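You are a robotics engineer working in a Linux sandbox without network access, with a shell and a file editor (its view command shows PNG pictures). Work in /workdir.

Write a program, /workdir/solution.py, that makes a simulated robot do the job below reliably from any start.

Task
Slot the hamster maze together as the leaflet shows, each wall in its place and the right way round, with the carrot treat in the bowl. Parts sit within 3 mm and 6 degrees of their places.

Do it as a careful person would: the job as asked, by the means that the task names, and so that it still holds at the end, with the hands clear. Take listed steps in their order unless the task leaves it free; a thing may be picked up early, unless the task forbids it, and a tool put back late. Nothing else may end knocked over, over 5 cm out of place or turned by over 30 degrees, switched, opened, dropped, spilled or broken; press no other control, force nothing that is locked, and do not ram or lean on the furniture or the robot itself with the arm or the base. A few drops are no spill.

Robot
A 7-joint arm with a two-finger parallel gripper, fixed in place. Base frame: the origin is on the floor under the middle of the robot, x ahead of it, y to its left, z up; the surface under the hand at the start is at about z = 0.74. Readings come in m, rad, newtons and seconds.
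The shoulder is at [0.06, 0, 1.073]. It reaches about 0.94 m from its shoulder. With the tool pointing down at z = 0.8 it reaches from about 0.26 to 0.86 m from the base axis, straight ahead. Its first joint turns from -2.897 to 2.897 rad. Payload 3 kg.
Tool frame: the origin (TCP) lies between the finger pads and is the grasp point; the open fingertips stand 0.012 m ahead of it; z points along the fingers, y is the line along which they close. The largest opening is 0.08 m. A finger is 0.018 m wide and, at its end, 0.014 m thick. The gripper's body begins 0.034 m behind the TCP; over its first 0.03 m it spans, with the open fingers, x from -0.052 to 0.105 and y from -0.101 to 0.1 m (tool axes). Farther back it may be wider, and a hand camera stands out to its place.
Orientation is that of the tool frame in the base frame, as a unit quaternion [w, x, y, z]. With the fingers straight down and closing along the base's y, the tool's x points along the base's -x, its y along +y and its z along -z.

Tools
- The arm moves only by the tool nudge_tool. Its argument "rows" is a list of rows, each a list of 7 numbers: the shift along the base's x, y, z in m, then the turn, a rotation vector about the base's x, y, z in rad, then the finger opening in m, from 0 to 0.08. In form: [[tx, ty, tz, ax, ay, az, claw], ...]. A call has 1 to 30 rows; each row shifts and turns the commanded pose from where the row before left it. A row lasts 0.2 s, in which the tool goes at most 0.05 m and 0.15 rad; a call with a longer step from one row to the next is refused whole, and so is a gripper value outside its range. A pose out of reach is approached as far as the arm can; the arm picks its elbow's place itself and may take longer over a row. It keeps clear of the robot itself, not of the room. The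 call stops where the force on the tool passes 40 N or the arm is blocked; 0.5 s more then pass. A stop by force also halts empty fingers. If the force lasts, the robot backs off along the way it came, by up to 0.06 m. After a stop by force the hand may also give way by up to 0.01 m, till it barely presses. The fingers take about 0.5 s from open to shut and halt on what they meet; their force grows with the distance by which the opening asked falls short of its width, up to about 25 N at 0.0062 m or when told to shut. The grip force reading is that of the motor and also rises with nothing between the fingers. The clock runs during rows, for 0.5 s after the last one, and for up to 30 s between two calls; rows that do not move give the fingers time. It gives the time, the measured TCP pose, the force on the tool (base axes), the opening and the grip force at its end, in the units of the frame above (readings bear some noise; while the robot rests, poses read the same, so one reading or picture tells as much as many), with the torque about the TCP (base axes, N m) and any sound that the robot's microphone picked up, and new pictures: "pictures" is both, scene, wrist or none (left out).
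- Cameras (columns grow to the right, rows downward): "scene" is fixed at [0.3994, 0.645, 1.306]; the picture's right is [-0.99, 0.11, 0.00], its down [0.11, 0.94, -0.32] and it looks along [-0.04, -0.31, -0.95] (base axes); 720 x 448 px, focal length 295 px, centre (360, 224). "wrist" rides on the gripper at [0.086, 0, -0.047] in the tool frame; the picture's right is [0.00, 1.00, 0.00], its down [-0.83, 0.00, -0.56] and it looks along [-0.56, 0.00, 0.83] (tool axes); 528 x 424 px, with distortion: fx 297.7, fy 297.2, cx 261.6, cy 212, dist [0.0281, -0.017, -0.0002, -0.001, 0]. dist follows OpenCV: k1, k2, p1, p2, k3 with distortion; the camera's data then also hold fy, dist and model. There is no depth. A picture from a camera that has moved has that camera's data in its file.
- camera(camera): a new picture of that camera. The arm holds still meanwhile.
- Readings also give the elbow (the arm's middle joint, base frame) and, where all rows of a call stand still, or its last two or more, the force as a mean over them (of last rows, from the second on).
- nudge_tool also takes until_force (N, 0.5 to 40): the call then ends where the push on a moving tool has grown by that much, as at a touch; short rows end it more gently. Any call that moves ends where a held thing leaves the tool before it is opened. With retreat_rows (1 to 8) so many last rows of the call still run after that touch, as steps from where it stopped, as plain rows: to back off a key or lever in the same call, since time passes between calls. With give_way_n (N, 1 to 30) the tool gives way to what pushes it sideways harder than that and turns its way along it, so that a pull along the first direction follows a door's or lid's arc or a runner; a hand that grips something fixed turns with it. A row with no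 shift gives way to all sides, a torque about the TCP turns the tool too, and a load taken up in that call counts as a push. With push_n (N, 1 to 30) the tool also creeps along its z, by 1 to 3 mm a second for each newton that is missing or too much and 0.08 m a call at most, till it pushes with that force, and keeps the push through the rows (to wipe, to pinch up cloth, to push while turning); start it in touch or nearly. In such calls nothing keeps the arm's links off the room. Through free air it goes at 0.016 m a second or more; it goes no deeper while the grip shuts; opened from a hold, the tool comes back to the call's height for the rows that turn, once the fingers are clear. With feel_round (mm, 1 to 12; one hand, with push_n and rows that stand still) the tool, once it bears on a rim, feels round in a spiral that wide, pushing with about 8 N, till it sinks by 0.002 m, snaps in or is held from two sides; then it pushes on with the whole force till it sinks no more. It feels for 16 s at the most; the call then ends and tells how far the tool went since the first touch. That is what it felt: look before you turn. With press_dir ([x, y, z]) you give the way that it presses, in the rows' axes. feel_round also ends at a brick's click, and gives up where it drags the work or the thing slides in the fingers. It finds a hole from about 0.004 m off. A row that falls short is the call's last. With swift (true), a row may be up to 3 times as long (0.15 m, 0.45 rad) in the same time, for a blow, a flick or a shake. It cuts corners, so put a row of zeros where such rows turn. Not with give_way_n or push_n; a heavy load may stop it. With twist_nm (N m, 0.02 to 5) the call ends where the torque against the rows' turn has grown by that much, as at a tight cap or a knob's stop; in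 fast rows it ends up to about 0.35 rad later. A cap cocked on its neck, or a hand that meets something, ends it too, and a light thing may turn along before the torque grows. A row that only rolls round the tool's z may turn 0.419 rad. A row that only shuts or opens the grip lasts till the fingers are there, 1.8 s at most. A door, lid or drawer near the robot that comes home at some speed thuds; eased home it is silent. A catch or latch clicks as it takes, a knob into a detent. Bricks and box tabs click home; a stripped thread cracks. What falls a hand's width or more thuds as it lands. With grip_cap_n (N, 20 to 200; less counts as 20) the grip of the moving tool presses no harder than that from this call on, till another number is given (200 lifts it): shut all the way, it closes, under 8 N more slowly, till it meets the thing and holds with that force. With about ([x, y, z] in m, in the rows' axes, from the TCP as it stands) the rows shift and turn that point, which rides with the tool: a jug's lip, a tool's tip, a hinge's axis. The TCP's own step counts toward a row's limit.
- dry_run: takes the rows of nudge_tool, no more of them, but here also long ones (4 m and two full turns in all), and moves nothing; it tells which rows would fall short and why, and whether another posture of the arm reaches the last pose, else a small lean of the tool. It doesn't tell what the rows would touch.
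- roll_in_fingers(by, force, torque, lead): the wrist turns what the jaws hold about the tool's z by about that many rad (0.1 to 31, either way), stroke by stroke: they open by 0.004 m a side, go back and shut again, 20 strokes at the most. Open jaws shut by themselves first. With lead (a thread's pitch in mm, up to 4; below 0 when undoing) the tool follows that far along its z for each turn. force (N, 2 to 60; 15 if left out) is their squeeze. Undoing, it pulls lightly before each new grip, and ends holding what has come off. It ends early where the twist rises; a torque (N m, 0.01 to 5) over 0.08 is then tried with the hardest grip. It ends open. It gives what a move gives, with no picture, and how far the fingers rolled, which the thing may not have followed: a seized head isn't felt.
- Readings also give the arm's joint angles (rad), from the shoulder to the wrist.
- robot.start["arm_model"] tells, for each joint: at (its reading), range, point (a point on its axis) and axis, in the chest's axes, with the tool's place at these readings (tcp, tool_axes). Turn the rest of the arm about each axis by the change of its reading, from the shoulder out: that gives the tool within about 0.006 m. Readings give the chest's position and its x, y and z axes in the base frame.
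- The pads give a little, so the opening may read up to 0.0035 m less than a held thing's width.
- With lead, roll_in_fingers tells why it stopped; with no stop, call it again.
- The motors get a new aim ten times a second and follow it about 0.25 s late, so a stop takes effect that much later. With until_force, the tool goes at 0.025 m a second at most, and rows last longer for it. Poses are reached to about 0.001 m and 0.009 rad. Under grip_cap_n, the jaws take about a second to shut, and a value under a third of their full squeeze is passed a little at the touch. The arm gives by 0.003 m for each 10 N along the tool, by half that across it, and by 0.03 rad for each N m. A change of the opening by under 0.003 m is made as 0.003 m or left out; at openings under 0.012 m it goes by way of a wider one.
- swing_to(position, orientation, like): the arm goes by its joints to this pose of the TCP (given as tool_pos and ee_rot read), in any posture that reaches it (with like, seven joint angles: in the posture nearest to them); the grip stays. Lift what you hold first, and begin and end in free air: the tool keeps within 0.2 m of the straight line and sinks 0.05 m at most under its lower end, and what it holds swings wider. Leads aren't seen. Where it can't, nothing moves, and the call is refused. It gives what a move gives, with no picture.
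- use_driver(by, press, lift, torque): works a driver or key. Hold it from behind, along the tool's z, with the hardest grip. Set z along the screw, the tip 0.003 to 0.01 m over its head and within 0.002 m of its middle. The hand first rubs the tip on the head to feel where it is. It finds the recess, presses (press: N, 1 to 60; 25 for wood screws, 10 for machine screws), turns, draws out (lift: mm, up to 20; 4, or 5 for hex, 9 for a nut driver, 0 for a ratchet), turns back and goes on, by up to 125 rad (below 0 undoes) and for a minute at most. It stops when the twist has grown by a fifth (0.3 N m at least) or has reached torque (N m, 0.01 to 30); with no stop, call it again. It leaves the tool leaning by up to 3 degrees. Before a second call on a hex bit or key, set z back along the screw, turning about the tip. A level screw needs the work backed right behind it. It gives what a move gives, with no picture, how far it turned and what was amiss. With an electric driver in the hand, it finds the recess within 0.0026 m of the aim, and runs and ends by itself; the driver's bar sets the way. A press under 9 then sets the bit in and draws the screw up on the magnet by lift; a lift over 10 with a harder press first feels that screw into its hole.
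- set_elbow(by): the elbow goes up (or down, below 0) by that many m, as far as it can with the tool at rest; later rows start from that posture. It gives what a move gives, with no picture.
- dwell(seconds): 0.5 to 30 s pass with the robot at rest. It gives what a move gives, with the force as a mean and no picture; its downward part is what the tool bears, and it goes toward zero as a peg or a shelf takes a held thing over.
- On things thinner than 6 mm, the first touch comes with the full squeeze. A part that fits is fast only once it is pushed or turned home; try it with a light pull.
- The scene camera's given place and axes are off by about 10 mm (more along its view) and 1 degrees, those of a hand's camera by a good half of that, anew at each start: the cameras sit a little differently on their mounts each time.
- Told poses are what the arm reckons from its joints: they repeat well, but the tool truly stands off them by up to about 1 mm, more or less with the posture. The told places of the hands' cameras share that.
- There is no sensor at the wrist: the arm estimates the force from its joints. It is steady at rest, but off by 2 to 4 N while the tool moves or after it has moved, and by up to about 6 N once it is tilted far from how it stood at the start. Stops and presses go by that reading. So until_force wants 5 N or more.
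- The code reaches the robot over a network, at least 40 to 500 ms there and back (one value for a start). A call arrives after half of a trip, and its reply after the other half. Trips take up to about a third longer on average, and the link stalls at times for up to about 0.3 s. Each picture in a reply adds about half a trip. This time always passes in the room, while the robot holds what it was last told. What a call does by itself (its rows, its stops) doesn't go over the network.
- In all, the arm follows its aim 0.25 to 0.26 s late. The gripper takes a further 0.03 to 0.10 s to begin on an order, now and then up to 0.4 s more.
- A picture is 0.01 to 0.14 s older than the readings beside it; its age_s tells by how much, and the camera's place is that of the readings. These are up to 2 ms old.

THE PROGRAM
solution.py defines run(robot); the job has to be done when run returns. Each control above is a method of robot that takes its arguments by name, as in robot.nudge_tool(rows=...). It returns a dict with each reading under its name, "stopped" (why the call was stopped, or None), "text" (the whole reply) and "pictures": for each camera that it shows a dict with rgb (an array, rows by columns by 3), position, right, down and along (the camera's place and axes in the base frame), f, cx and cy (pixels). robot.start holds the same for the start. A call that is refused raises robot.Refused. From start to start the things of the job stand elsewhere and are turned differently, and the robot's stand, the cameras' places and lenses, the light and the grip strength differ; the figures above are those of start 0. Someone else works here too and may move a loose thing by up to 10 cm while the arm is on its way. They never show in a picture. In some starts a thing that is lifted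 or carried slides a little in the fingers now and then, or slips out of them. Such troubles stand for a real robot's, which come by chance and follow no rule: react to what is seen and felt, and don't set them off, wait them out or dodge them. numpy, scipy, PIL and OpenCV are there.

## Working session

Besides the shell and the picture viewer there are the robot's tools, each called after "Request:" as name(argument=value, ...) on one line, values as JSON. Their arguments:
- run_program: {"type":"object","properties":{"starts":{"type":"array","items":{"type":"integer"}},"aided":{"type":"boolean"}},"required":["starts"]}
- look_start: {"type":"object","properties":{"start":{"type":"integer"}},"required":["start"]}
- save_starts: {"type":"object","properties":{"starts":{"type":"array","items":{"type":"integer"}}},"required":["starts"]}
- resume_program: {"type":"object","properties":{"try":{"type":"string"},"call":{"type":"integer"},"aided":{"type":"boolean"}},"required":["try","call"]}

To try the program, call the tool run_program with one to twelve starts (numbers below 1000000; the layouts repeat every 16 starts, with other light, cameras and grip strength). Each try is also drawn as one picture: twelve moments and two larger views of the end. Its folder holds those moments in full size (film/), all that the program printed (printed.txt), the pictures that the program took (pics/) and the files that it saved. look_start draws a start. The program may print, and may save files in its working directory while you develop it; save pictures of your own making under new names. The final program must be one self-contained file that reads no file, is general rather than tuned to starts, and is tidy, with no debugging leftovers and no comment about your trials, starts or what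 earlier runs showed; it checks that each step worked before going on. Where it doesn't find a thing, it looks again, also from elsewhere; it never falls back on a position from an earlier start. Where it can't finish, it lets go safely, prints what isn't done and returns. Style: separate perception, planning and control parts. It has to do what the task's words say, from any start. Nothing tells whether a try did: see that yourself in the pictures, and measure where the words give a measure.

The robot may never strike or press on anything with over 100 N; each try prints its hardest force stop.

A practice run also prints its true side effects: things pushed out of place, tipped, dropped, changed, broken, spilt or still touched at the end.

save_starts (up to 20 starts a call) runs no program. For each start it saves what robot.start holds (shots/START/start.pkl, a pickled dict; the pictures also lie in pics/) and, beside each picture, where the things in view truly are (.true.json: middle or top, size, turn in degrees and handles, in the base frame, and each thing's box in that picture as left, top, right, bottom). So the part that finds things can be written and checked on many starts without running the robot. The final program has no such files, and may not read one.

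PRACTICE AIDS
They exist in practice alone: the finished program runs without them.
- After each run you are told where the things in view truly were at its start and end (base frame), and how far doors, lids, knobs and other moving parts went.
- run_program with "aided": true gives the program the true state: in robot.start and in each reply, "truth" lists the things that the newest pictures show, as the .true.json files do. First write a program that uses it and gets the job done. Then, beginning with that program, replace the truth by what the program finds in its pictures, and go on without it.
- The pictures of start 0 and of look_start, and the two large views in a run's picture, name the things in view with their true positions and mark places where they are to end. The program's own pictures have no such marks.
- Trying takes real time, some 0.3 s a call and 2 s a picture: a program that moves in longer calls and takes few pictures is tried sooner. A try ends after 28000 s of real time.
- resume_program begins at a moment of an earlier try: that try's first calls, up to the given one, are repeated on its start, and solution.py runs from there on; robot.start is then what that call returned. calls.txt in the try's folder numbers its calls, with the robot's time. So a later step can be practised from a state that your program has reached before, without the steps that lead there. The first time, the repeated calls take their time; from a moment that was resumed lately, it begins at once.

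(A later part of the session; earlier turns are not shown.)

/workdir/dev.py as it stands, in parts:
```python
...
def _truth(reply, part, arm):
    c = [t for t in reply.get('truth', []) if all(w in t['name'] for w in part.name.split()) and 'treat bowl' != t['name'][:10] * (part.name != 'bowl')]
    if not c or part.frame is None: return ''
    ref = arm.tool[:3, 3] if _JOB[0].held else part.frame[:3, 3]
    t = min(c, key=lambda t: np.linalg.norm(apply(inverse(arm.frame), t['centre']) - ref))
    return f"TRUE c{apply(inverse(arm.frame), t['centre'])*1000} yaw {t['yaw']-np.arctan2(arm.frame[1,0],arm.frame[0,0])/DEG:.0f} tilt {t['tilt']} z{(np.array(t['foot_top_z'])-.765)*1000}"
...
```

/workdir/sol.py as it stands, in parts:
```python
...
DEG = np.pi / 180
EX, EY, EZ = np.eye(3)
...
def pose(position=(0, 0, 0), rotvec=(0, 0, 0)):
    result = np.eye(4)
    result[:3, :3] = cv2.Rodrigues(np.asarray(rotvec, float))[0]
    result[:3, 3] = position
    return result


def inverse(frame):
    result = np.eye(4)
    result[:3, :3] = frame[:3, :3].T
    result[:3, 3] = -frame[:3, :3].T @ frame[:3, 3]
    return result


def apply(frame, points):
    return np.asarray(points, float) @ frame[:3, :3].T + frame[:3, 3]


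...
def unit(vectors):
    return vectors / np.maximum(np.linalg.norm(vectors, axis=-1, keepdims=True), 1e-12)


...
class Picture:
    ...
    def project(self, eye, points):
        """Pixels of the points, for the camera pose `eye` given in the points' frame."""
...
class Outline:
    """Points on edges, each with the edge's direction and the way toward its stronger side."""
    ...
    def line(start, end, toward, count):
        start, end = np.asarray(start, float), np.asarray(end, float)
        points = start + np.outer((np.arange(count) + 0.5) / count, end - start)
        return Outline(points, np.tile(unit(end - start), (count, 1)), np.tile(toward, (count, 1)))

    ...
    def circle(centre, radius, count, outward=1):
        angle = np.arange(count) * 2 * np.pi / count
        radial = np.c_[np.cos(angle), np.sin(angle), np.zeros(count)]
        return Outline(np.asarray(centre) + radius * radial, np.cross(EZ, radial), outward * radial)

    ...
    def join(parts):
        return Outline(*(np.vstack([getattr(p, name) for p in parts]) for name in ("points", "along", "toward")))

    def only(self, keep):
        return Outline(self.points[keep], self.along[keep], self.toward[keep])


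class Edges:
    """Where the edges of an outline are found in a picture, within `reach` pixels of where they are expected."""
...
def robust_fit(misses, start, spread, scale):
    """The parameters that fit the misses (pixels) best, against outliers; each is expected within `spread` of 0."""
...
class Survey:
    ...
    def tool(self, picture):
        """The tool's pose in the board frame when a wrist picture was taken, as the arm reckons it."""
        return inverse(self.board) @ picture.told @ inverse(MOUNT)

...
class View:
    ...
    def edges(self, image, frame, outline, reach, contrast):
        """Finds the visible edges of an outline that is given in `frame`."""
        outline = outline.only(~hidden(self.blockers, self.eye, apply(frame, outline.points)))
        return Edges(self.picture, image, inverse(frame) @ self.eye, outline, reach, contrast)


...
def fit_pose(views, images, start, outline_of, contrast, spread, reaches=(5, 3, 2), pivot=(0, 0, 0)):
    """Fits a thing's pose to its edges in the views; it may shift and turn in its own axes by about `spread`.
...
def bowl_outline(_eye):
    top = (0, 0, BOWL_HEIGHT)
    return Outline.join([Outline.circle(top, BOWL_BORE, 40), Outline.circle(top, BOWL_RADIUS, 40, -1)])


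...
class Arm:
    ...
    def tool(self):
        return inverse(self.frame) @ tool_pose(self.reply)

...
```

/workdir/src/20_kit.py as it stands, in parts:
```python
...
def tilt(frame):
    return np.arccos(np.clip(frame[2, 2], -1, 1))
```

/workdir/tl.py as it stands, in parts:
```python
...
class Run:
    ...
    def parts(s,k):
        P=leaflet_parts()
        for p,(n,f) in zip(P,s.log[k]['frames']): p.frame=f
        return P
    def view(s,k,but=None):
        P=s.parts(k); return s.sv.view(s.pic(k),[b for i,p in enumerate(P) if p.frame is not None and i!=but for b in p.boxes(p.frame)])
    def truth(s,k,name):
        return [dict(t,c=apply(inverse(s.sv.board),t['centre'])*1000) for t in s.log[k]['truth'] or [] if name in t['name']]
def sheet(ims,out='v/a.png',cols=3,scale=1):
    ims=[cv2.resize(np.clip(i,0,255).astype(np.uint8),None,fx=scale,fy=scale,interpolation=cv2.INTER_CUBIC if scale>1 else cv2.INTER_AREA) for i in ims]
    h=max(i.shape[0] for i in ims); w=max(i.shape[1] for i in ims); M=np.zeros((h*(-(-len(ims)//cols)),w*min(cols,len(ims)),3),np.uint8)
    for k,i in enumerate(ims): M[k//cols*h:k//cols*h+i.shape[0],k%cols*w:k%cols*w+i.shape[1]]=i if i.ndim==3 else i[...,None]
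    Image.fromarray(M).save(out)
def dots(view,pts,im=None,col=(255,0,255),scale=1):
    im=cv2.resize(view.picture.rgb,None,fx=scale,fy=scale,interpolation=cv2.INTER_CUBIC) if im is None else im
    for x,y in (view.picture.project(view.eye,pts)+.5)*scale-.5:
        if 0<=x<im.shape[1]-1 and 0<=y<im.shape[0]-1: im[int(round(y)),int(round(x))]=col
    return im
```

View /workdir/v/a.png

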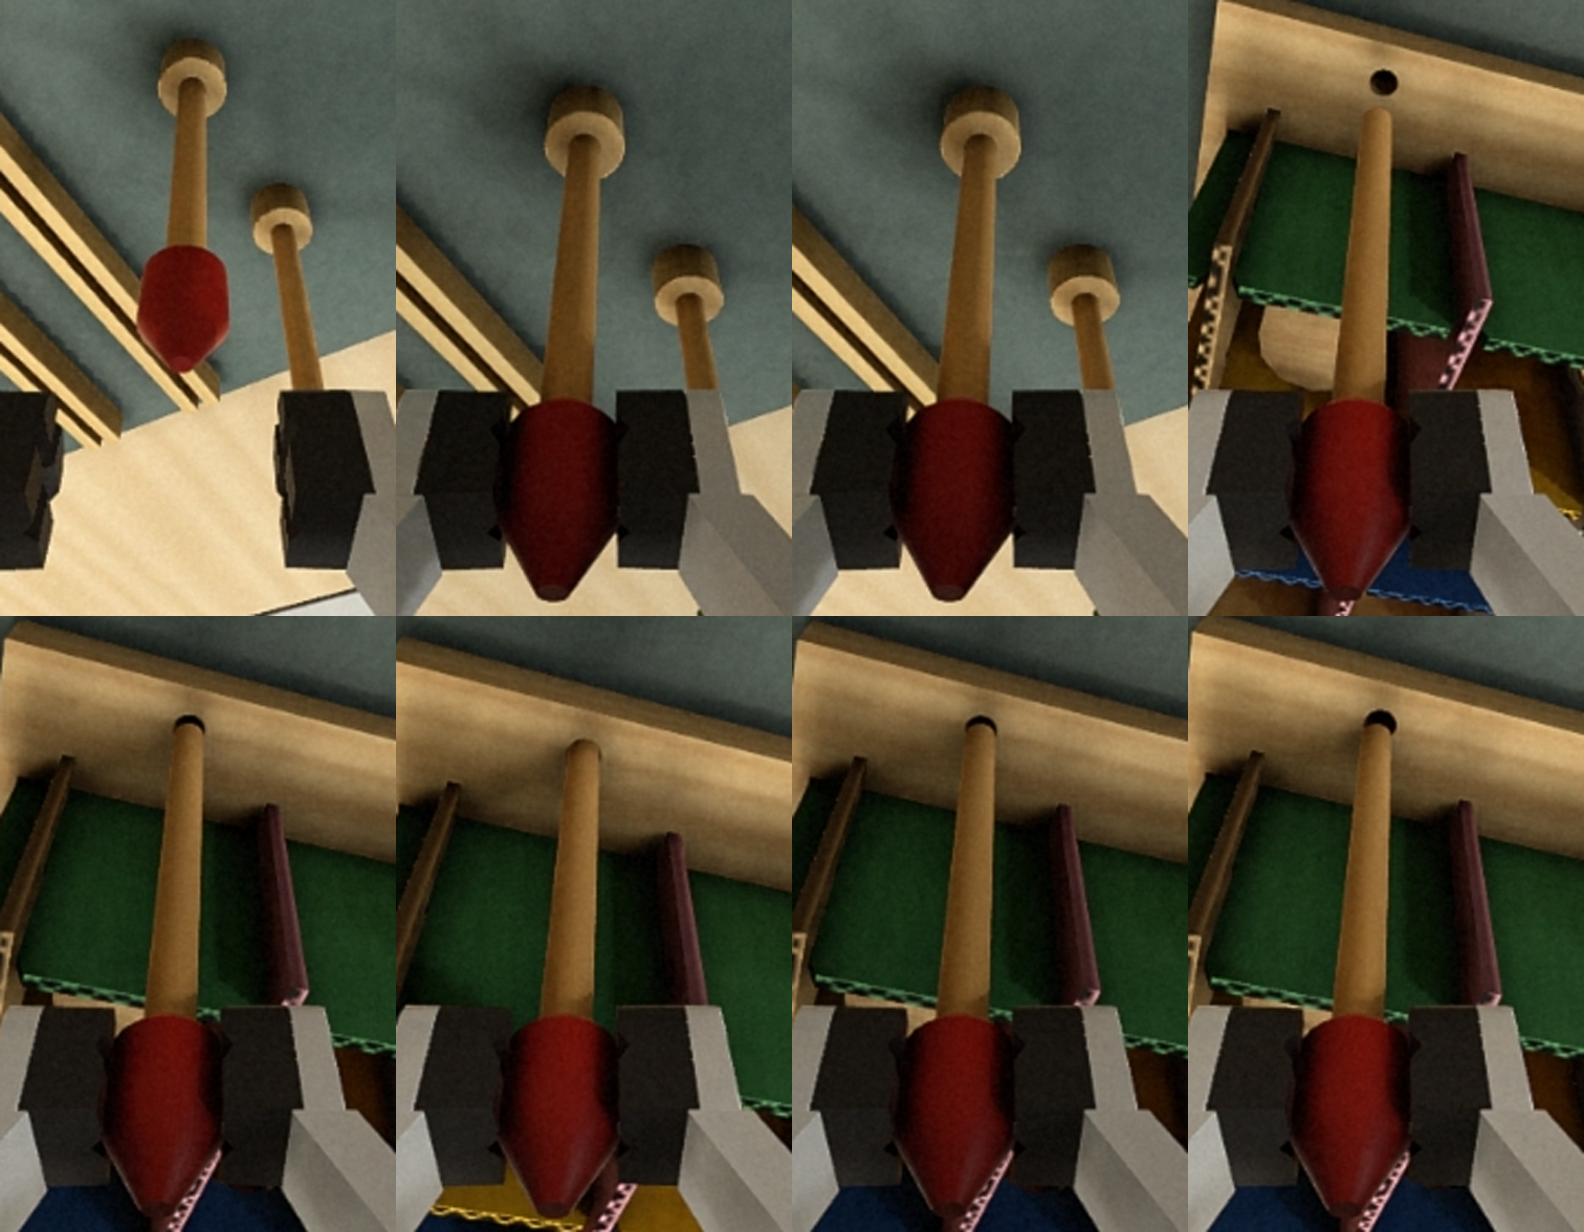

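```bash
cd /workdir && cat > t_post.py <<'E'
from tl import *
def rings(eye,S):
    facing=unit(eye*(1,1,0)); side=np.cross(EZ,facing); G={}
    def sil(r0,z0,r1,z1,n):
        # silhouette lines of a cone frustum
        d=np.linalg.norm(eye[:2]); k=(r1-r0)/(z1-z0); c=np.clip((r0+k*(eye[2]-z0))/d,-1,1); s=np.sqrt(1-c*c)
        return Outline.join([Outline.line(r0*(c*facing+w*s*side)+z0*EZ,r1*(c*facing+w*s*side)+z1*EZ,-w*side,n) for w in(-1,1)])
    def arc(r,z,way,n=24):
        ring=Outline.circle((0,0,z),r,n,-1); return ring.only(ring.toward@facing*way<-0.4)
    G['shaft']=sil(S['rs'],.02,S['rs'],.08,12); G['tip']=arc(S['rt'],S['zt'],1)
    G['rim']=arc(S['rh'],S['zh'],1); G['top']=arc(S['rp'],.121,-1); 
    k=(S['rp']-S['rh'])/(.121-S['zc']); G['cone']=sil(S['rh']+k*.003,S['zc']+.003,S['rp']-k*.001,.120,6)
    return G
S=dict(rs=.004,rt=.003,zt=0,rh=.008,zh=.095,rp=.002,zc=.111)
if __name__=='__main__':
  ims=[]
  for s in (1,3,6,7,8):
    R=Run(f'010_start{s}')
    ks=[k for k,e in enumerate(R.log) if e['held'] and 'red post' in e['held'][0]]; k=ks[0]
    v0=R.view(k,11); H=R.log[k]['held'][1]
    for kk in (k+1,k+2):
        v=R.view(kk,11); f=v.tool@H; eye=apply(inverse(f),v.eye[:3,3]); o=Outline.join(list(rings(eye,S).values()))
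        im=dots(v,apply(f,o.points),col=(0,255,255),scale=5)
        px=v.picture.project(v.eye,apply(f,[(0,0,0),(0,0,.106)]))*5
        a=im[int(px[0,1])-70:int(px[0,1])+70,int(px[0,0])-150:int(px[0,0])+150]; b=im[int(px[1,1])-300:int(px[1,1])+230,int(px[1,0])-150:int(px[1,0])+150]
        ims.append(np.vstack([a,b]))
  sheet(ims,cols=5)
E
python t_post.py
```

```text
(no output)
```

View /workdir/v/a.png

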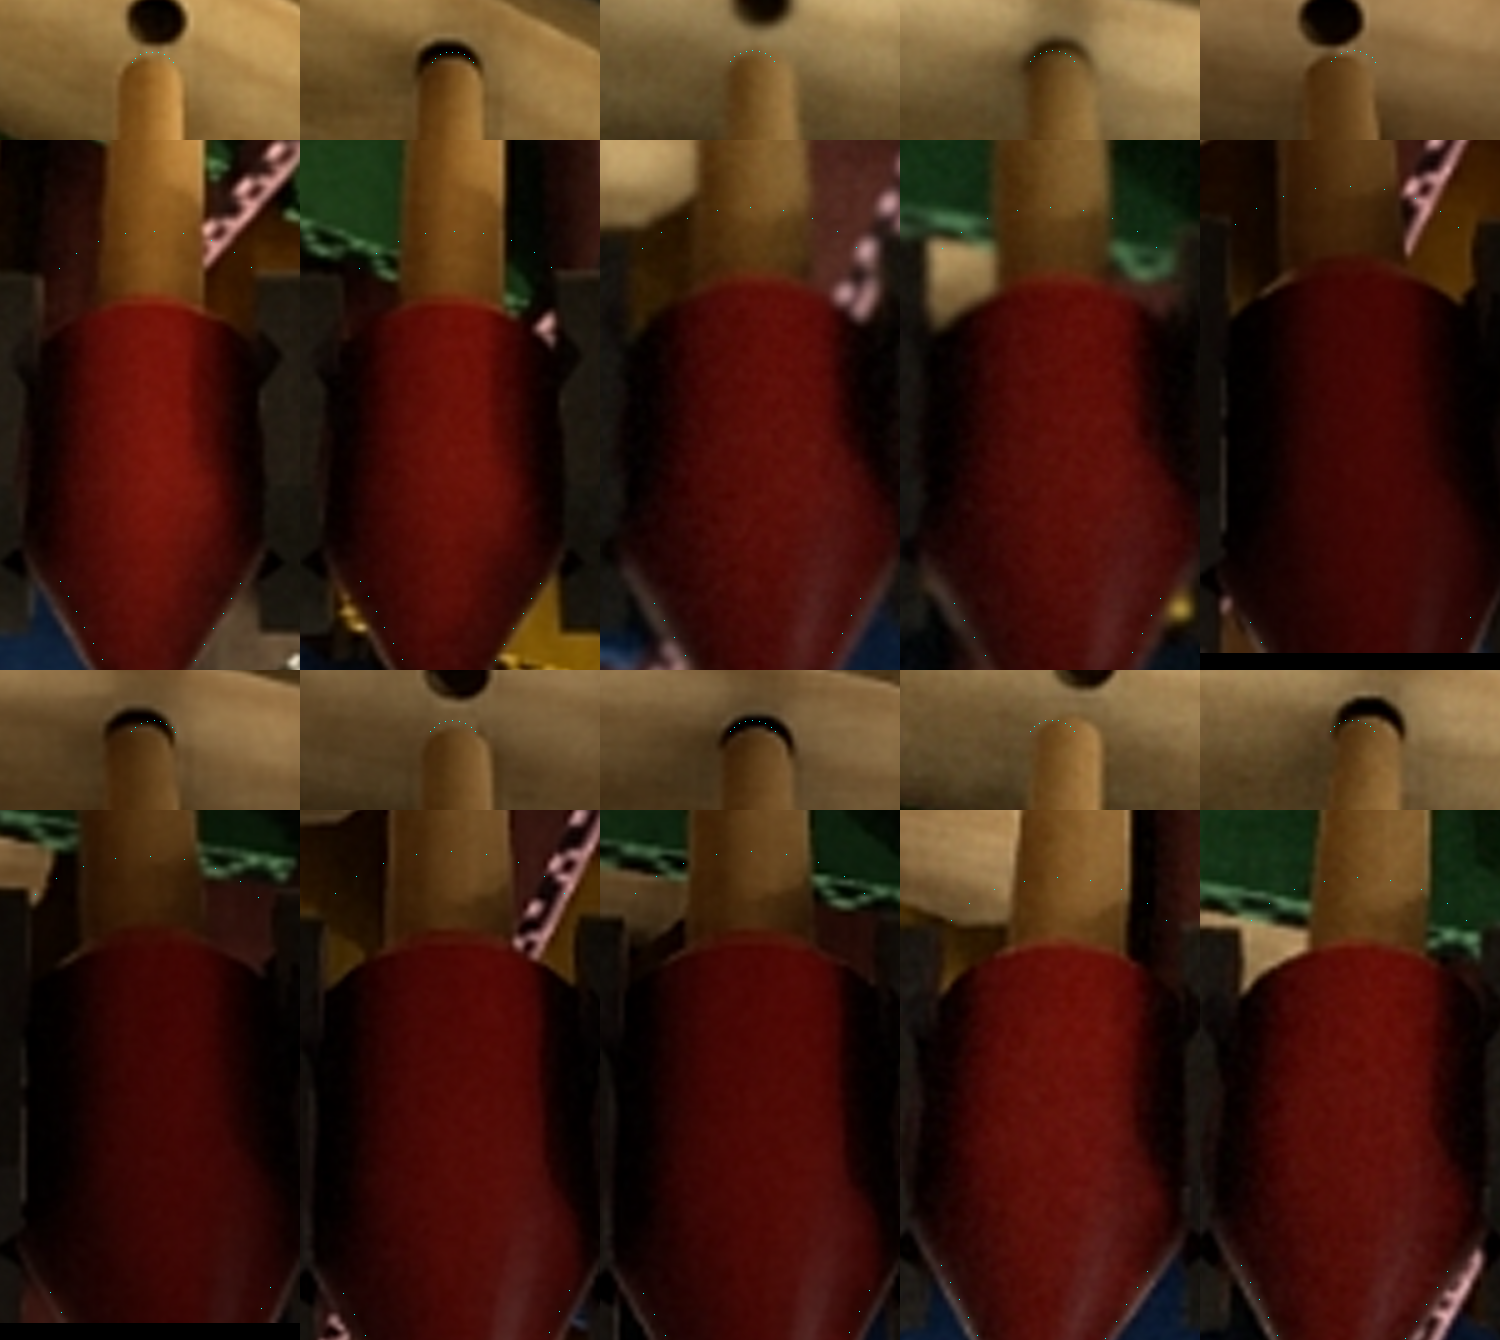

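```bash
cd /workdir && cat > t_post2.py <<'E'
from t_post import *
S.update(zh=.101,zc=.112,zt=.001)
data=[]
for s in (1,3,4,5,6,7,8):
    R=Run(f'010_start{s}')
    for nm,idx in (('red post',11),('green post',12)):
        ks=[k for k,e in enumerate(R.log) if e['held'] and nm in e['held'][0]]
        if not ks: continue
        k=ks[0]; H=R.log[k]['held'][1]; P=R.parts(k)[idx]
        data.append((s,nm,H,R.view(k-2,idx),P.frame,[R.view(kk,idx) for kk in (k,k+1,k+2)]))
names=['rs','zt','zh','rp','zc']
def groups(v,f,S,j):
    G=rings(apply(inverse(f),v.eye[:3,3]),S)
    if j<=0: G.pop('tip')
    return G
def frames(p,i,d):
    q=p[5+8*i:13+8*i]; s,nm,H,v0,F,vs=d
    D=pose(q[:3]+(0,0,.106),np.r_[q[3:5],0])@pose((0,0,-.106))
    return [(v0,F@pose((q[5],q[6],0)),-1)]+[(v,v.tool@H@D,j) for j,v in enumerate(vs)]
p=np.zeros(5+8*len(data)); spread=np.r_[[.003]*5,np.tile([.0007,.0005,.0005,.01,.01,.0007,.0007,.1],len(data))]
def shape(p): return {**S,**{n:S[n]+x for n,x in zip(names,p)}}
for reach in (5,3,2):
    E=[]
    for i,d in enumerate(data):
        for v,f,j in frames(p,i,d):
            for g,o in groups(v,f,shape(p),j).items():
                e=Edges(v.picture,v.picture.rgb,inverse(f)@v.eye,o,reach,4.)
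                if len(e.points): E.append((i,j,g,e,np.array([np.argmin(np.linalg.norm(o.points-x,axis=1)) for x in e.points])))
    def misses(p,show=False):
        F={(i,j):(v,f,groups(v,f,shape(p),j)) for i,d in enumerate(data) for v,f,j in frames(p,i,d)}; out=[]; by={}
        for i,j,g,e,ix in E:
            v,f,G=F[i,j]; pts=G[g].points; ix=np.minimum(ix,len(pts)-1)
            m=np.sum((v.picture.project(inverse(f)@v.eye,pts[ix])-e.pixels)*e.normals,axis=1); out.append(m); by.setdefault((g,j),[]).append(m)
        if show: print({k:(round(float(np.median(np.concatenate(m))),2),round(float(np.median(np.abs(np.concatenate(m)))),2)) for k,m in by.items()})
        return np.concatenate(out)
    r=least_squares(lambda x:np.r_[(lambda m:np.sign(m)*np.sqrt(np.log1p((m/.7)**2)))(misses(x*spread)),x],p/spread,max_nfev=8); p=r.x*spread
    print({k:round(v*1000,2) for k,v in shape(p).items()})
misses(p,True)
for i,d in enumerate(data): q=p[5+8*i:13+8*i]; print(d[0],d[1],q[:3]*1000,q[3:5]/DEG,q[5:7]*1000)
E
time python t_post2.py
```

```text
{'rs': np.float64(4.0), 'rt': 3.0, 'zt': np.float64(-2.72), 'rh': 8.0, 'zh': np.float64(100.09), 'rp': np.float64(1.93), 'zc': np.float64(111.89)}
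{'rs': np.float64(4.0), 'rt': 3.0, 'zt': np.float64(-3.1), 'rh': 8.0, 'zh': np.float64(100.01), 'rp': np.float64(1.93), 'zc': np.float64(111.8)}
{'rs': np.float64(4.0), 'rt': 3.0, 'zt': np.float64(-3.09), 'rh': 8.0, 'zh': np.float64(100.01), 'rp': np.float64(1.93), 'zc': np.float64(111.78)}
{('shaft', -1): (-0.0, 0.12), ('rim', -1): (-0.02, 0.13), ('top', -1): (0.02, 0.07), ('cone', -1): (0.03, 0.09), ('shaft', 0): (-0.07, 0.21), ('rim', 0): (-0.03, 0.26), ('top', 0): (-0.03, 0.11), ('cone', 0): (0.03, 0.11), ('shaft', 1): (0.02, 0.18), ('tip', 1): (-0.36, 0.5), ('rim', 1): (-0.01, 0.16), ('top', 1): (0.07, 0.14), ('cone', 1): (-0.09, 0.4), ('shaft', 2): (0.02, 0.16), ('tip', 2): (0.28, 0.33), ('rim', 2): (0.02, 0.15), ('top', 2): (0.05, 0.11), ('cone', 2): (0.01, 0.35)}
1 red post [ 0.84 -0.54  0.36] [0.18 0.43] [-0.75  0.49]
1 green post [ 0.67 -0.51  0.08] [0.37 0.  ] [-0.61  0.35]
3 red post [0.42 0.34 0.35] [0.4  0.35] [-0.65 -0.67]
3 green post [0.81 0.3  0.74] [ 0.3  -0.38] [-0.49 -0.46]
4 red post [-0.11  0.29  0.2 ] [-0.68  0.05] [-0.01 -0.48]
4 green post [-0.28  0.2   0.11] [-0.79 -0.84] [-0.09 -0.43]
5 red post [-0.17  0.04  0.21] [ 0.44 -0.28] [-0.12 -0.44]
5 green post [1.05 0.02 0.6 ] [ 0.47 -0.22] [-0.03 -0.35]
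6 red post [0.17 0.24 0.5 ] [-1.2   0.07] [-0.63  0.69]
6 green post [0.46 0.25 0.23] [-0.8   0.19] [-0.48  0.87]
7 red post [0.36 0.04 0.77] [ 0.25 -0.06] [-0.56  0.39]
7 green post [0.62 0.05 0.44] [-0.13  0.05] [-0.64  0.46]
8 red post [-0.32  0.14  0.61] [ 0.98 -0.4 ] [-0.63 -0.18]
8 green post [-0.03  0.19  0.4 ] [0.04 0.29] [-0.82 -0.32]
real	1m34.933s
user	1m36.814s
sys	0m0.366s
```

```bash
cd /workdir && cat > t_post3.py <<'E'
from t_post import *
S.update(zh=.100,zc=.112,zt=.0,rt=.004)
ims=[]
for s in (1,3,4,5,6,7,8):
    R=Run(f'010_start{s}')
    for nm,idx in (('red post',11),('green post',12)):
        ks=[k for k,e in enumerate(R.log) if e['held'] and nm in e['held'][0]]
        k=ks[0]; H=R.log[k]['held'][1]
        v=R.view(k,idx); f=v.tool@H
        G=rings(apply(inverse(f),v.eye[:3,3]),S)
        f,sh=fit_pose([v],[v.picture.rgb],f,lambda eye:Outline.join([o for g,o in rings(eye,S).items() if g!='tip']),4.,(.002,.001,.001,.02,.0001,0),(4,2),(0,0,.106))
        H=inverse(v.tool)@f; out=[]
        for kk in (k+1,k+2):
            v=R.view(kk,idx); f=v.tool@H; G=rings(apply(inverse(f),v.eye[:3,3]),S)
            im=v.picture.rgb@np.float32([1,0,-1.5])
            ring=Outline.circle((0,0,0),.004,48,-1); facing=unit(apply(inverse(f),v.eye[:3,3])*(1,1,0))
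            for lo,hi in ((-1.1,-.9),(-.8,-.5)):
                e=Edges(v.picture,im,inverse(f)@v.eye,ring.only((ring.toward@facing>lo)&(ring.toward@facing<hi)),4,2.)
                out.append(np.median(e.misses(inverse(f)@v.eye)))
            px=v.picture.project(v.eye,apply(f,(0,0,0))).astype(int); ims.append(im[px[1]-16:px[1]+16,px[0]-16:px[0]+16]*2.5+20)
        print(s,nm,round(sh,2),np.array(out))
sheet(ims,cols=10,scale=4)
E
python t_post3.py
```

```text
1 red post 0.89 [-0.55 -0.64 -0.38 -0.23]
1 green post 0.91 [-0.79 -0.57 -0.19  0.22]
3 red post 0.55 [-0.06  0.27  1.68  0.85]
3 green post 0.65 [-0.88 -0.39  0.15 -0.52]
4 red post 0.84 [-1.02 -0.86 -1.23 -1.74]
4 green post 0.93 [-1.38 -1.22 -1.2  -1.49]
5 red post 0.81 [-2.37 -1.95 -1.51 -0.89]
5 green post 0.73 [-1.55 -0.93 -0.52 -0.66]
6 red post 0.85 [-0.65 -0.63 -0.34 -1.64]
6 green post 0.73 [-1.58 -1.48 -1.69 -2.37]
7 red post 0.87 [-1.51 -0.68 -1.73 -1.83]
7 green post 0.8 [-1.15 -0.85 -0.66 -1.27]
8 red post 0.91 [-0.31 -1.33  0.1   0.01]
8 green post 0.94 [-1.41 -1.16 -1.04 -0.27]
```

View /workdir/v/a.png

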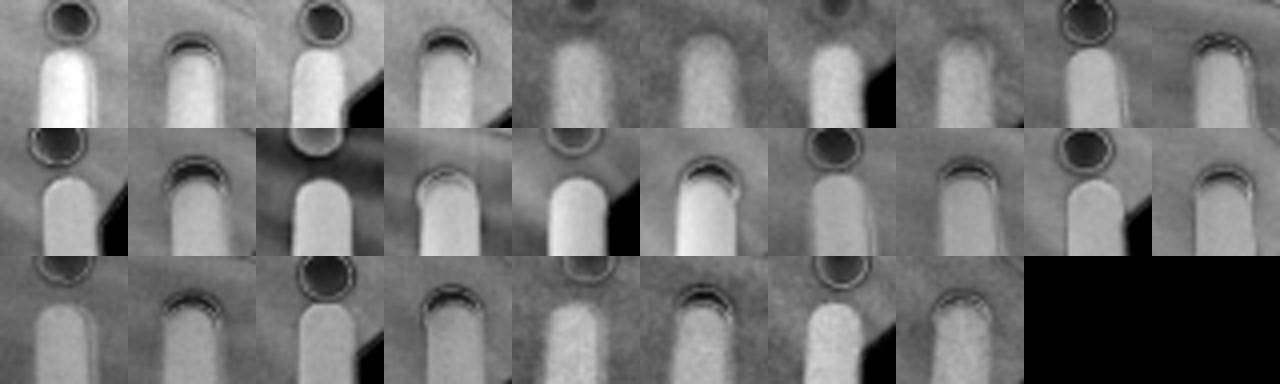

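```bash
cd /workdir && cat > t_bowl.py <<'E'
from tl import *
ims=[]
for s in (1,4,7,8):
    R=Run(f'010_start{s}')
    ks=[k for k,e in enumerate(R.log) if e['held'] and 'bowl' in e['held'][0]]; k=ks[0]
    F=R.parts(k)[0].frame; H=R.log[k]['held'][1]
    for kk in (k-2,k,k+1):
        v=R.view(kk,0); f=F if kk<k else v.tool@H
        o=bowl_outline(None); im=dots(v,apply(f,o.points),col=(255,0,255),scale=3)
        px=(v.picture.project(v.eye,apply(f,(0,0,.02)))*3).astype(int)
        ims.append(np.pad(im,((300,300),(300,300),(0,0)))[px[1]+300-220:px[1]+300+170,px[0]+300-190:px[0]+300+190]*1.4)
sheet(ims,cols=4)
E
python t_bowl.py; grep -A30 "== bowl" runs/010_start7/printed.txt | cut -c1-150
```

```text
== bowl (call 16)
   #17 nudge t32 at[-219.4 -160.6  208.2] off[ 0.6 -0.3 -0.2] [-0.  0. -0.] F[-0.1 -1.2  1.4] gap 80.0 q3 0.04 
   #19 nudge t36 at[-249.9  -98.5  131.5] off[ 0.2 -0.5 -0.5] [-0.2 -0.2 -0.3] F[-0.   0.  -0.1] gap 80.0 q3 0.05 
 take c[-244.  -101.9   -2.4] tilt 0 hold [ 1.6 -2.7 29.1] lean 23 TRUE c[-244.5 -101.9   -3.5] yaw 135 tilt 0 z[-16.  11.]
   #21 nudge t42 at[-242.7 -105.1   47.7] off[-0.2 -0.5 -0.5] [ 0.  -0.1  0. ] F[1.1 0.2 0.7] gap 50.0 q3 0.48 
   #23 nudge t44 at[-242.4 -105.2   12.5] off[-0.  -0.6 -0.7] [ 0.  -0.1  0. ] F[ 1.3 -0.4  0.7] gap 50.0 q3 0.53 
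   #24 nudge t46 at[-242.4 -105.2   12.5] off[-0.  -0.6 -0.7] [ 0.  -0.1  0. ] F[ 1.4 -0.4  0.7] gap 32.2 q3 0.53 
  pic12 measure 0.72 slid [0. 0. 0.] [0. 0. 0.]
   #27 nudge t47 at[-242.5 -105.    27.2] off[-0.1 -0.4 -1. ] [ 0.  -0.2  0. ] F[ 0.9 -0.6 -1.2] gap 32.2 q3 0.51 
   #28 nudge t51 at[ 89.6 -51.   52.2] off[ 0.3 -0.3 -0.9] [-0.2  0.1  0.2] F[-0.4  0.4 -0.1] gap 32.2 q3 -0.27 
  pic13 measure 0.89 slid [ 1.2 -0.3 -0.7] [ 0.1 -0.1 -0. ]
  sight c[ 90.1 -49.9  37.7] r[-0.2 -0.   0.2] TRUE c[ 91.4 -47.5  36.1] yaw 75 tilt 0 z[24. 51.]
   #30 nudge t53 at[ 89.  -50.1  30.9] off[-0.2 -0.2 -2. ] [ 0.   0.2 -0. ] F[-0.1 -0.6 -0.2] gap 32.2 q3 -0.19 
  pic14 measure 0.85 slid [ 1.3 -0.3 -0.7] [ 0. -0. -0.]
  sight c[ 89.4 -49.2  16.8] r[ 0.2  0.1 -0.2] TRUE c[ 90.7 -46.8  15.1] yaw 74 tilt 0 z[ 3. 30.]
   #32 nudge t54 at[ 89.9 -49.9  32.2] off[ 0.1 -0.2 -1.4] [-0.2  0.2 -0.2] F[-0.1 -0.7 -0.4] gap 32.2 q3 -0.22 
  pic15 measure 0.87 slid [ 1.3 -0.3 -0.7] [ 0. -0. -0.]
  sight c[ 90.5 -49.1  17.8] r[-0.3  0.1 -0.2] TRUE c[ 92.1 -46.8  16.1] yaw 75 tilt 0 z[ 4. 31.]
   #34 nudge t56 at[ 89.  -50.1  32. ] off[-0.3 -0.5 -1.3] [-0.1  0.2  0.1] F[-0.1 -0.6 -0.4] gap 32.2 q3 -0.19 
   #35 nudge t57 at[ 88.8 -49.4  28.1] off[-0.5  0.2 15.1] [-0.1  0.2  0.1] F[-0.4  0.1  1. ] gap 32.2 q3 -0.18 row 5: TOUCHs was asked; the commanded
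  pic16 measure 0.85 slid [ 1.2 -0.3 -0.7] [ 0. -0. -0.]
  sight c[ 89.4 -48.6  13.9] r[0.2 0.1 0.3] TRUE c[ 90.  -46.1  12.1] yaw 75 tilt 0 z[ 0. 27.]
   #37 nudge t61 at[ 88.5 -51.3  26.9] off[-0.3 -1.8 -1.2] [ 0.  0. -0.] F[-2.8 -2.5  4.4] gap 32.2 q3 -0.17 
  pic17 measure 0.84 slid [ 1.2 -0.3 -0.7] [ 0. -0. -0.]
  sight c[ 89.3 -50.3  12.7] r[0.1 0.2 0.3] TRUE c[ 90.  -47.5  11.1] yaw 75 tilt 0 z[-1. 26.]
   #39 nudge t62 at[ 89.1 -49.3  33.5] off[ 0.6  2.  -0.5] [ 0.1 -0.  -0.1] F[-0.4 -0.4  0.2] gap 32.2 q3 -0.19 
  pic18 measure 0.91 slid [ 1.3 -0.3 -0.7] [ 0. -0. -0.]
  sight c[ 89.9 -48.5  19.2] r[0.2 0.1 0.3] TRUE c[ 91.4 -46.1  18.1] yaw 75 tilt 0 z[ 5. 32.]
   #41 nudge t64 at[ 89.2 -50.4  32. ] off[ 0.6  1.3 -0.3] [-0.  -0.2 -0. ] F[-0.3  0.  -0.3] gap 32.2 q3 -0.21 
  pic19 measure 0.86 slid [ 1.6 -0.3 -0.9] [ 0. -0. -0.]
  sight c[ 89.6 -49.9  17.8] r[-0.1 -0.2 -0.1] TRUE c[ 90.7 -46.8  16.1] yaw 75 tilt 0 z[ 4. 31.]
```

View /workdir/v/a.png

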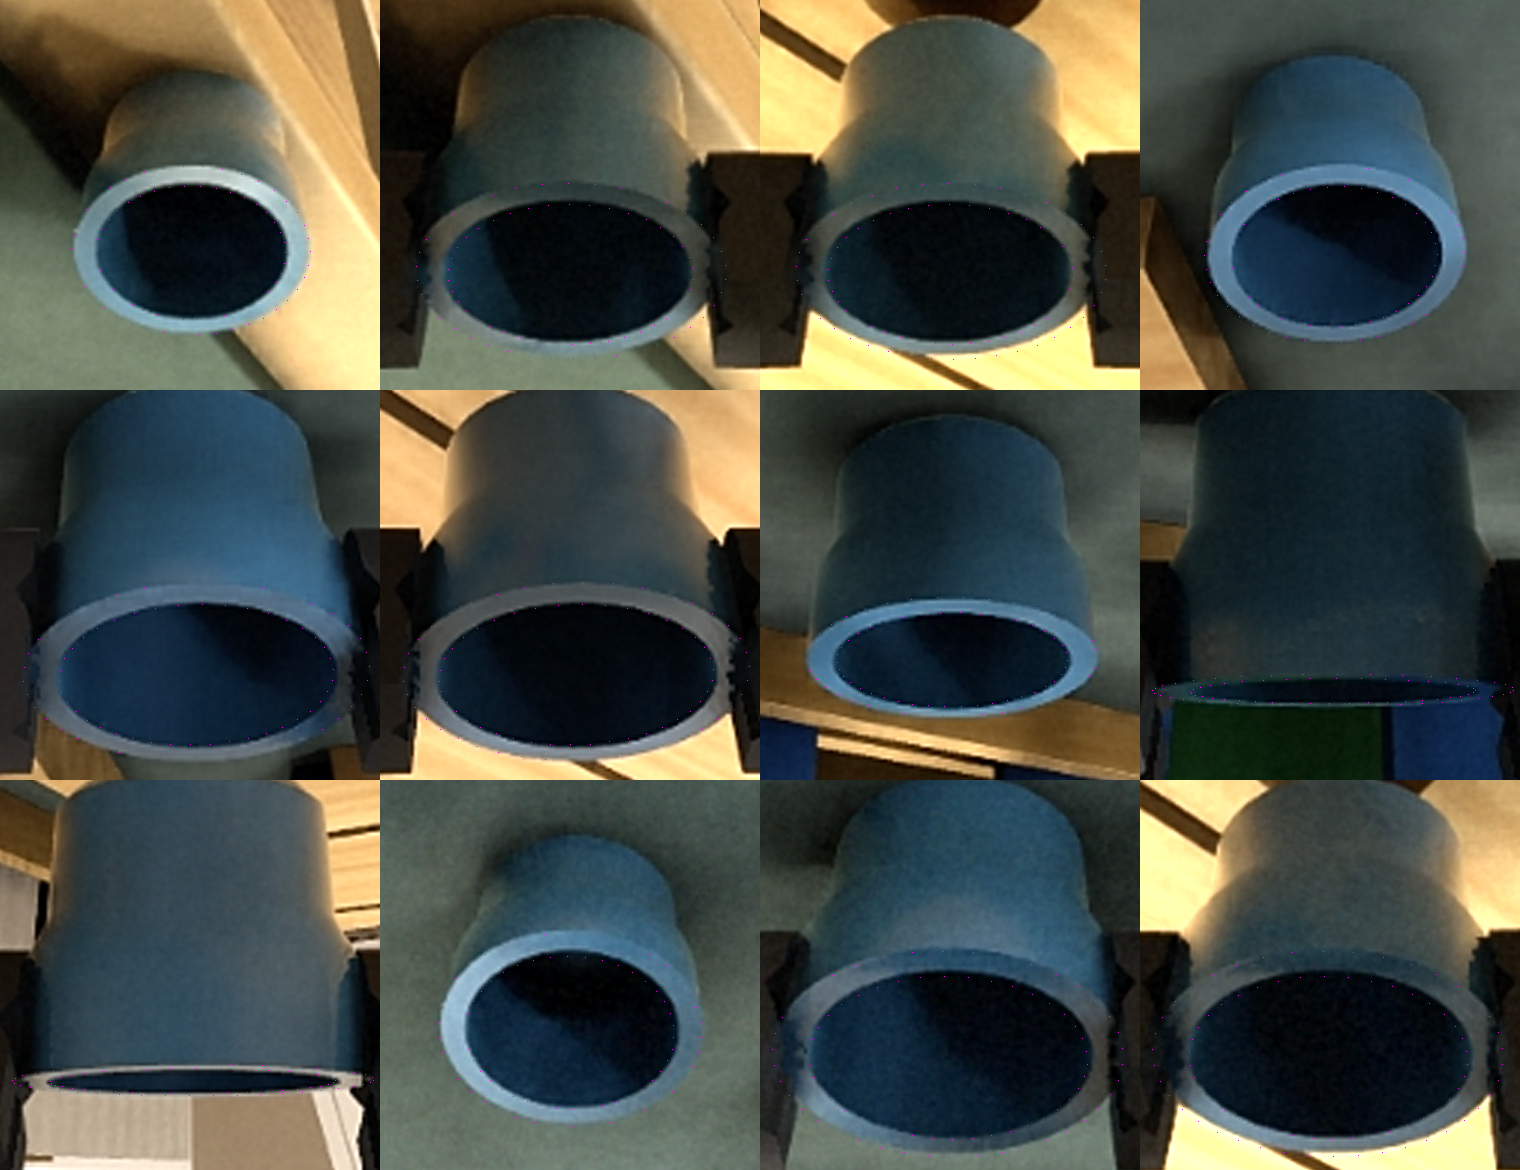

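```bash
cd /workdir && cat > t_bowl2.py <<'E'
from tl import *
def sil(eye,r,z0,z1,n):
    facing=unit(eye*(1,1,0)); side=np.cross(EZ,facing); c=min(r/np.linalg.norm(eye[:2]),1); s=np.sqrt(1-c*c)
    return Outline.join([Outline.line(r*(c*facing+w*s*side)+z0*EZ,r*(c*facing+w*s*side)+z1*EZ,-w*side,n) for w in(-1,1)])
def arc(eye,r,z,n=48):
    ring=Outline.circle((0,0,z),r,n,-1); return ring.only(ring.toward@unit(eye*(1,1,0))<-0.5)
def G(eye):
    return dict(bore=Outline.circle((0,0,.027),.0135,40),outer=Outline.circle((0,0,.027),.017,40,-1),foot=sil(eye,.015,.002,.010,6),arc=arc(eye,.015,0))
for s in (1,2,3,4,5,6,7,8):
    R=Run(f'010_start{s}')
    ks=[k for k,e in enumerate(R.log) if e['held'] and 'bowl' in e['held'][0]]
    if not ks: continue
    k=ks[0]; F=R.parts(k)[0].frame
    if tilt(F)>.01: print(s,'tilted'); continue
    vs=[R.view(kk,0) for kk in (k-4,k-3,k-2,k)]
    # free radii per group, x y of the bowl, z known
    names=['bore','outer','foot','arc']; p=np.zeros(7)
    for reach in (4,2):
        f=F@pose(p[:3]); E=[(v,g,v.edges(v.picture.rgb,f,o,reach,4.)) for v in vs for g,o in G(apply(inverse(f),v.eye[:3,3])).items()]
        def misses(p):
            out=[]
            for v,g,e in E:
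                pts=e.points+unit(e.points*(1,1,0))*p[3+names.index(g)]
                out.append(np.sum((v.picture.project(inverse(F@pose(p[:3]))@v.eye,pts)-e.pixels)*e.normals,axis=1))
            return np.concatenate(out)
        p=robust_fit(misses,p,[.002]*7,.5)
    print(s,'shift',p[:3]*1000,dict(zip(names,np.round(p[3:]*1000,2).tolist())),'med',np.median(np.abs(misses(p))).round(2),F[:3,3]*1000,R.truth(k,'treat bowl')[0]['c'])
E
python t_bowl2.py
```

```text
1 shift [-0.22 -0.02 -0.46] {'bore': 0.23, 'outer': -0.07, 'foot': 0.06, 'arc': -0.57} med 0.18 [-225.9  -197.09  -23.59] [-227.2  -198.3   -11.16]
3 tilted
4 shift [-0.05  0.03 -0.02] {'bore': 0.31, 'outer': 0.0, 'foot': 0.22, 'arc': -0.54} med 0.19 [-171.94 -128.33  -15.86] [-170.78 -127.7    -3.8 ]
5 tilted
6 tilted
7 shift [-0.06  0.1   0.1 ] {'bore': 0.37, 'outer': -0.01, 'foot': -0.04, 'arc': -0.78} med 0.19 [-244.   -101.91  -15.88] [-244.51 -101.88   -2.51]
8 shift [-0.12  0.05 -0.44] {'bore': 0.31, 'outer': -0.01, 'foot': 0.06, 'arc': -0.6} med 0.15 [-252.66 -148.44  -14.77] [-252.15 -149.03   -2.54]
```

```bash
cd /workdir
for s in 1 2 3 4 5 6 7 8; do echo -n "$s: "; grep "^== " runs/010_start$s/printed.txt | sed 's/.*call \([0-9]*\))/\1/' | awk 'NR>1{printf "%d ", $1-p} {p=$1} END{print ""}'; done; awk '/== blue long/,/== brown long/' runs/010_start1/printed.txt | grep -v measure | cut -c1-140 | head -48
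```

```text
1: 22 21 52 27 18 27 19 19 19 19 19 79 
2: 13 23 18 18 23 71 16 16 19 16 19 67 
3: 22 21 19 18 18 15 19 19 19 14 19 74 
4: 67 21 18 15 15 18 19 16 19 14 14 60 
5: 101 23 20 14 10 20 19 19 19 19 19 79 
6: 31 21 15 20 26 27 19 19 19 19 18 53 
7: 69 21 27 15 27 18 18 19 19 19 19 46 
8: 22 23 18 18 47 18 19 19 19 16 16 50 
== blue long wall (call 59)
 take c[-303.  -39.   25.] tilt 0 hold [40.  0. 73.] lean -0 TRUE c[-304.5  -39.3   24.9] yaw 0 tilt 0 z[-16.  66.]
   #60 nudge t95 at[-263.9  -38.8   91.8] off[-0.9  0.2 -0.2] [-0.   0.1 -0.2] F[1.6 0.9 0.9] gap 23.1 q3 0.12 
   #62 nudge t97 at[-264.   -39.    57.9] off[-1.   0.   0.9] [-0.   0.1 -0.2] F[-0.2  1.2  0.8] gap 23.1 q3 0.12 
   #63 nudge t98 at[-264.1  -39.2   57.9] off[-1.1 -0.2  0.9] [-0.   0.1  0.1] F[0.1 0.6 1.1] gap 4.0 q3 0.12 
   #66 nudge t100 at[-263.5  -38.5   72.3] off[-0.4  0.5  0.3] [-0.   0.1 -0.3] F[-0.1  0.9 -0.4] gap 4.0 q3 0.13 
   #67 nudge t104 at[37.5 41.4 98.2] off[-1.2  0.4 -0.6] [-0.   0.1 -0.2] F[ 0.5  0.9 -0.4] gap 4.0 q3 0.06 
  sight c[-1.  41.6 65.5] r[ 0.   0.  -0.2] TRUE c[-2.7 42.4 65.7] yaw 0 tilt 0 z[ 24. 107.]
   #69 nudge t106 at[38.6 41.  78.6] off[-1.1  0.5  0.3] [-0.   0.1 -0.4] F[ 1.2 -0.6  0.9] gap 4.0 q3 0.06 
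  sight c[-0.1 41.2 45.4] r[ 0.1  0.  -0.2] TRUE c[-2.  41.7 45.7] yaw 0 tilt 0 z[ 4. 87.]
   #71 nudge t108 at[38.6 41.2 78.7] off[-1.1  0.7  0.8] [ 0.1  0.1 -0. ] F[ 0.9 -0.2  0.3] gap 4.0 q3 0.03 
  sight c[ 0.  41.  45.5] r[0.1 0.  0.3] TRUE c[-1.3 41.  45.7] yaw 0 tilt 0 z[ 4. 87.]
   #73 nudge t109 at[38.5 41.2 77.4] off[-1.2  0.9  0. ] [ 0.1  0.1 -0.2] F[ 0.9 -0.2  0.6] gap 4.0 q3 0.03 
   #74 nudge t111 at[38.7 41.  71.1] off[-1.   0.7 12.1] [ 0.   0.1 -0.1] F[ 0.  -0.3  0.8] gap 4.0 q3 0.03 row 7: TOUCHs was asked; the com
  sight c[-0.1 40.9 39.1] r[ 0.  1. -0.] TRUE c[-2.  41.7 38.7] yaw 0 tilt 1 z[-4. 82.]
   #76 nudge t115 at[40.7 41.2 65. ] off[ 2.   0.1 -6.1] [-0.1  0.2  0.1] F[ 4.4 -1.4  4.2] gap 4.0 q3 0.04 
  sight c[ 1.1 41.1 33.9] r[-0.1  2.4  0. ] TRUE c[-1.3 41.  33.7] yaw 0 tilt 2 z[-12.  80.]
   #78 nudge t117 at[38.4 41.1 77.6] off[-2.3 -0.1 -2.4] [ 0.2 -0.2 -0.3] F[ 1.1 -0.4 -1.4] gap 4.0 q3 0.04 
  sight c[-1.1 41.1 46.3] r[ 0.   2.1 -0.2] TRUE c[-3.4 41.7 45.7] yaw 0 tilt 2 z[ 1. 92.]
   #80 nudge t118 at[39.1 41.5 78.2] off[-1.4  0.3 -2. ] [ 0.1 -0.4 -0.4] F[ 0.8 -0.5 -1.5] gap 4.0 q3 0.01 
  sight c[ 1.1 41.6 45.5] r[-0.1 -0.1 -0.2] TRUE c[-1.3 42.4 45.7] yaw 0 tilt 0 z[ 4. 87.]
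   #82 nudge t120 at[37.4 40.9 77.2] off[-2.1  0.3 -2.4] [-0.  -0.5 -0.1] F[ 1.5  0.1 -1.1] gap 4.0 q3 0.01 
   #83 nudge t122 at[37.7 40.7 69.4] off[-1.8  0.1 10.7] [ 0.1  0.2 -0.1] F[0.9 0.1 0.2] gap 4.0 q3 0.02 row 7: TOUCHs was asked; the comman
  sight c[-0.5 40.5 37.7] r[0.1 1.3 0.3] TRUE c[-2.7 41.  37.7] yaw 0 tilt 1 z[-6. 82.]
   #85 nudge t126 at[39.5 40.8 66.2] off[ 1.8  0.1 -3.2] [-0.1 -0.1 -0.1] F[ 6.  -0.2  3.3] gap 4.0 q3 0.02 
  sight c[ 0.3 40.7 35.1] r[-0.1  2.3  0.3] TRUE c[-2.  41.7 34.7] yaw 0 tilt 2 z[-11.  81.]
   #87 nudge t130 at[37.7 40.4 77.5] off[-1.8 -0.4 -2.2] [ 0.  0. -0.] F[ 1.7  0.7 -0.3] gap 4.0 q3 0.02 
  sight c[-1.7 40.3 46.6] r[-0.1  2.4  0.3] TRUE c[-4.1 41.  46.7] yaw 0 tilt 2 z[ 1. 93.]
   #89 nudge t132 at[37.6 42.2 77.9] off[-2.2  0.  -1.9] [ 0.2 -0.1  0.2] F[ 1.3  1.1 -0.4] gap 4.0 q3 0.00 
  sight c[-0.1 42.1 45.1] r[ 0.2 -0.2  0.2] TRUE c[-2.7 42.4 44.7] yaw 0 tilt 0 z[ 4. 87.]
   #91 nudge t135 at[37.4 42.2 78. ] off[-2.5  0.3 -1.5] [ 0.3 -0.3 -0.1] F[ 1.   0.8 -0.3] gap 4.0 q3 0.00 
   #92 nudge t137 at[37.9 42.1 73.6] off[-2.   0.2 14.9] [ 0.4 -0.1 -0.1] F[1.3 1.7 0.4] gap 4.0 q3 0.00 row 6: TOUCHs was asked; the comman
  sight c[ 0.1 42.4 40.9] r[ 0.2  0.2 -0.3] TRUE c[-2.7 42.4 40.7] yaw -1 tilt 0 z[ 0. 82.]
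   #94 nudge t142 at[37.7 42.5 73.5] off[-0.3  0.4 -0.1] [-0.4 -0.3 -0. ] F[1.3 0.8 4.5] gap 4.0 q3 0.00 
  sight c[-0.2 42.5 40.8] r[-0.2  0.1 -0.3] TRUE c[-2.7 42.4 40.7] yaw 0 tilt 0 z[ 0. 82.]
   #96 nudge t145 at[37.7 42.2 77.3] off[ 0.1 -0.4 -2.4] [-0.1 -0.  -0. ] F[0.5 1.3 1.1] gap 4.0 q3 0.00 
  sight c[-0.2 42.4 44.9] r[-0.3  0.2 -0.3] TRUE c[-2.7 42.4 44.7] yaw -1 tilt 0 z[ 4. 86.]
   #98 nudge t148 at[37.7 39.6 77.2] off[-0.1 -0.8 -2.7] [ 0.1 -0.1  0.3] F[1.  0.7 0.6] gap 4.0 q3 0.00 
  sight c[ 0.  39.4 44.7] r[ 0.2 -0.1  0.2] TRUE c[-2.7 39.6 44.7] yaw 0 tilt 0 z[ 3. 86.]
   #100 nudge t151 at[38.  40.3 78. ] off[ 0.2 -0.8 -2.1] [ 0.  -0.1  0.1] F[ 1.1 -0.1  1.1] gap 4.0 q3 0.00 
   #101 nudge t154 at[38.5 40.8 61.5] off[ 0.7 -0.3  2.9] [0.1 0.3 0.3] F[0.6 0.8 1.7] gap 4.0 q3 0.01 row 11: TOUCHs was asked; the command
  sight c[ 3.7 40.7 24.5] r[-0.1 -3.4  0. ] TRUE c[-2.7 41.  28.7] yaw 0 tilt 0 z[-12.  70.]
   #103 nudge t156 at[38.2 40.7 79.7] off[-0.3 -0.1  0.1] [-0.1 -0.4 -0.4] F[ 0.7  0.6 -1.4] gap 4.0 q3 0.01 
  sight c[ 0.4 40.9 46.6] r[-0.1 -0.2 -0.4] TRUE c[-2.  41.7 46.7] yaw -1 tilt 0 z[ 5. 89.]
   #105 nudge t159 at[38.9 40.2 77.8] off[-0.4 -0.9 -0.1] [ 0.1 -0.  -0.3] F[ 0.7  1.6 -0.6] gap 4.0 q3 0.01 
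  sight c[ 0.9 40.3 45.3] r[0.1 0.2 0.1] TRUE c[-1.3 41.  44.7] yaw 0 tilt 0 z[ 4. 87.]
   #107 nudge t161 at[38.4 41.7 78. ] off[-0.8 -0.1  0.2] [-0.1 -0.4 -0.1] F[ 0.3  0.7 -0.3] gap 4.0 q3 0.01 
   #108 nudge t164 at[38.6 40.9 61.4] off[-0.6 -0.9  2.7] [-0.2 -0.2 -0.2] F[1.1 0.1 1.5] gap 4.0 q3 0.01 row 11: TOUCHs was asked; the comm
```

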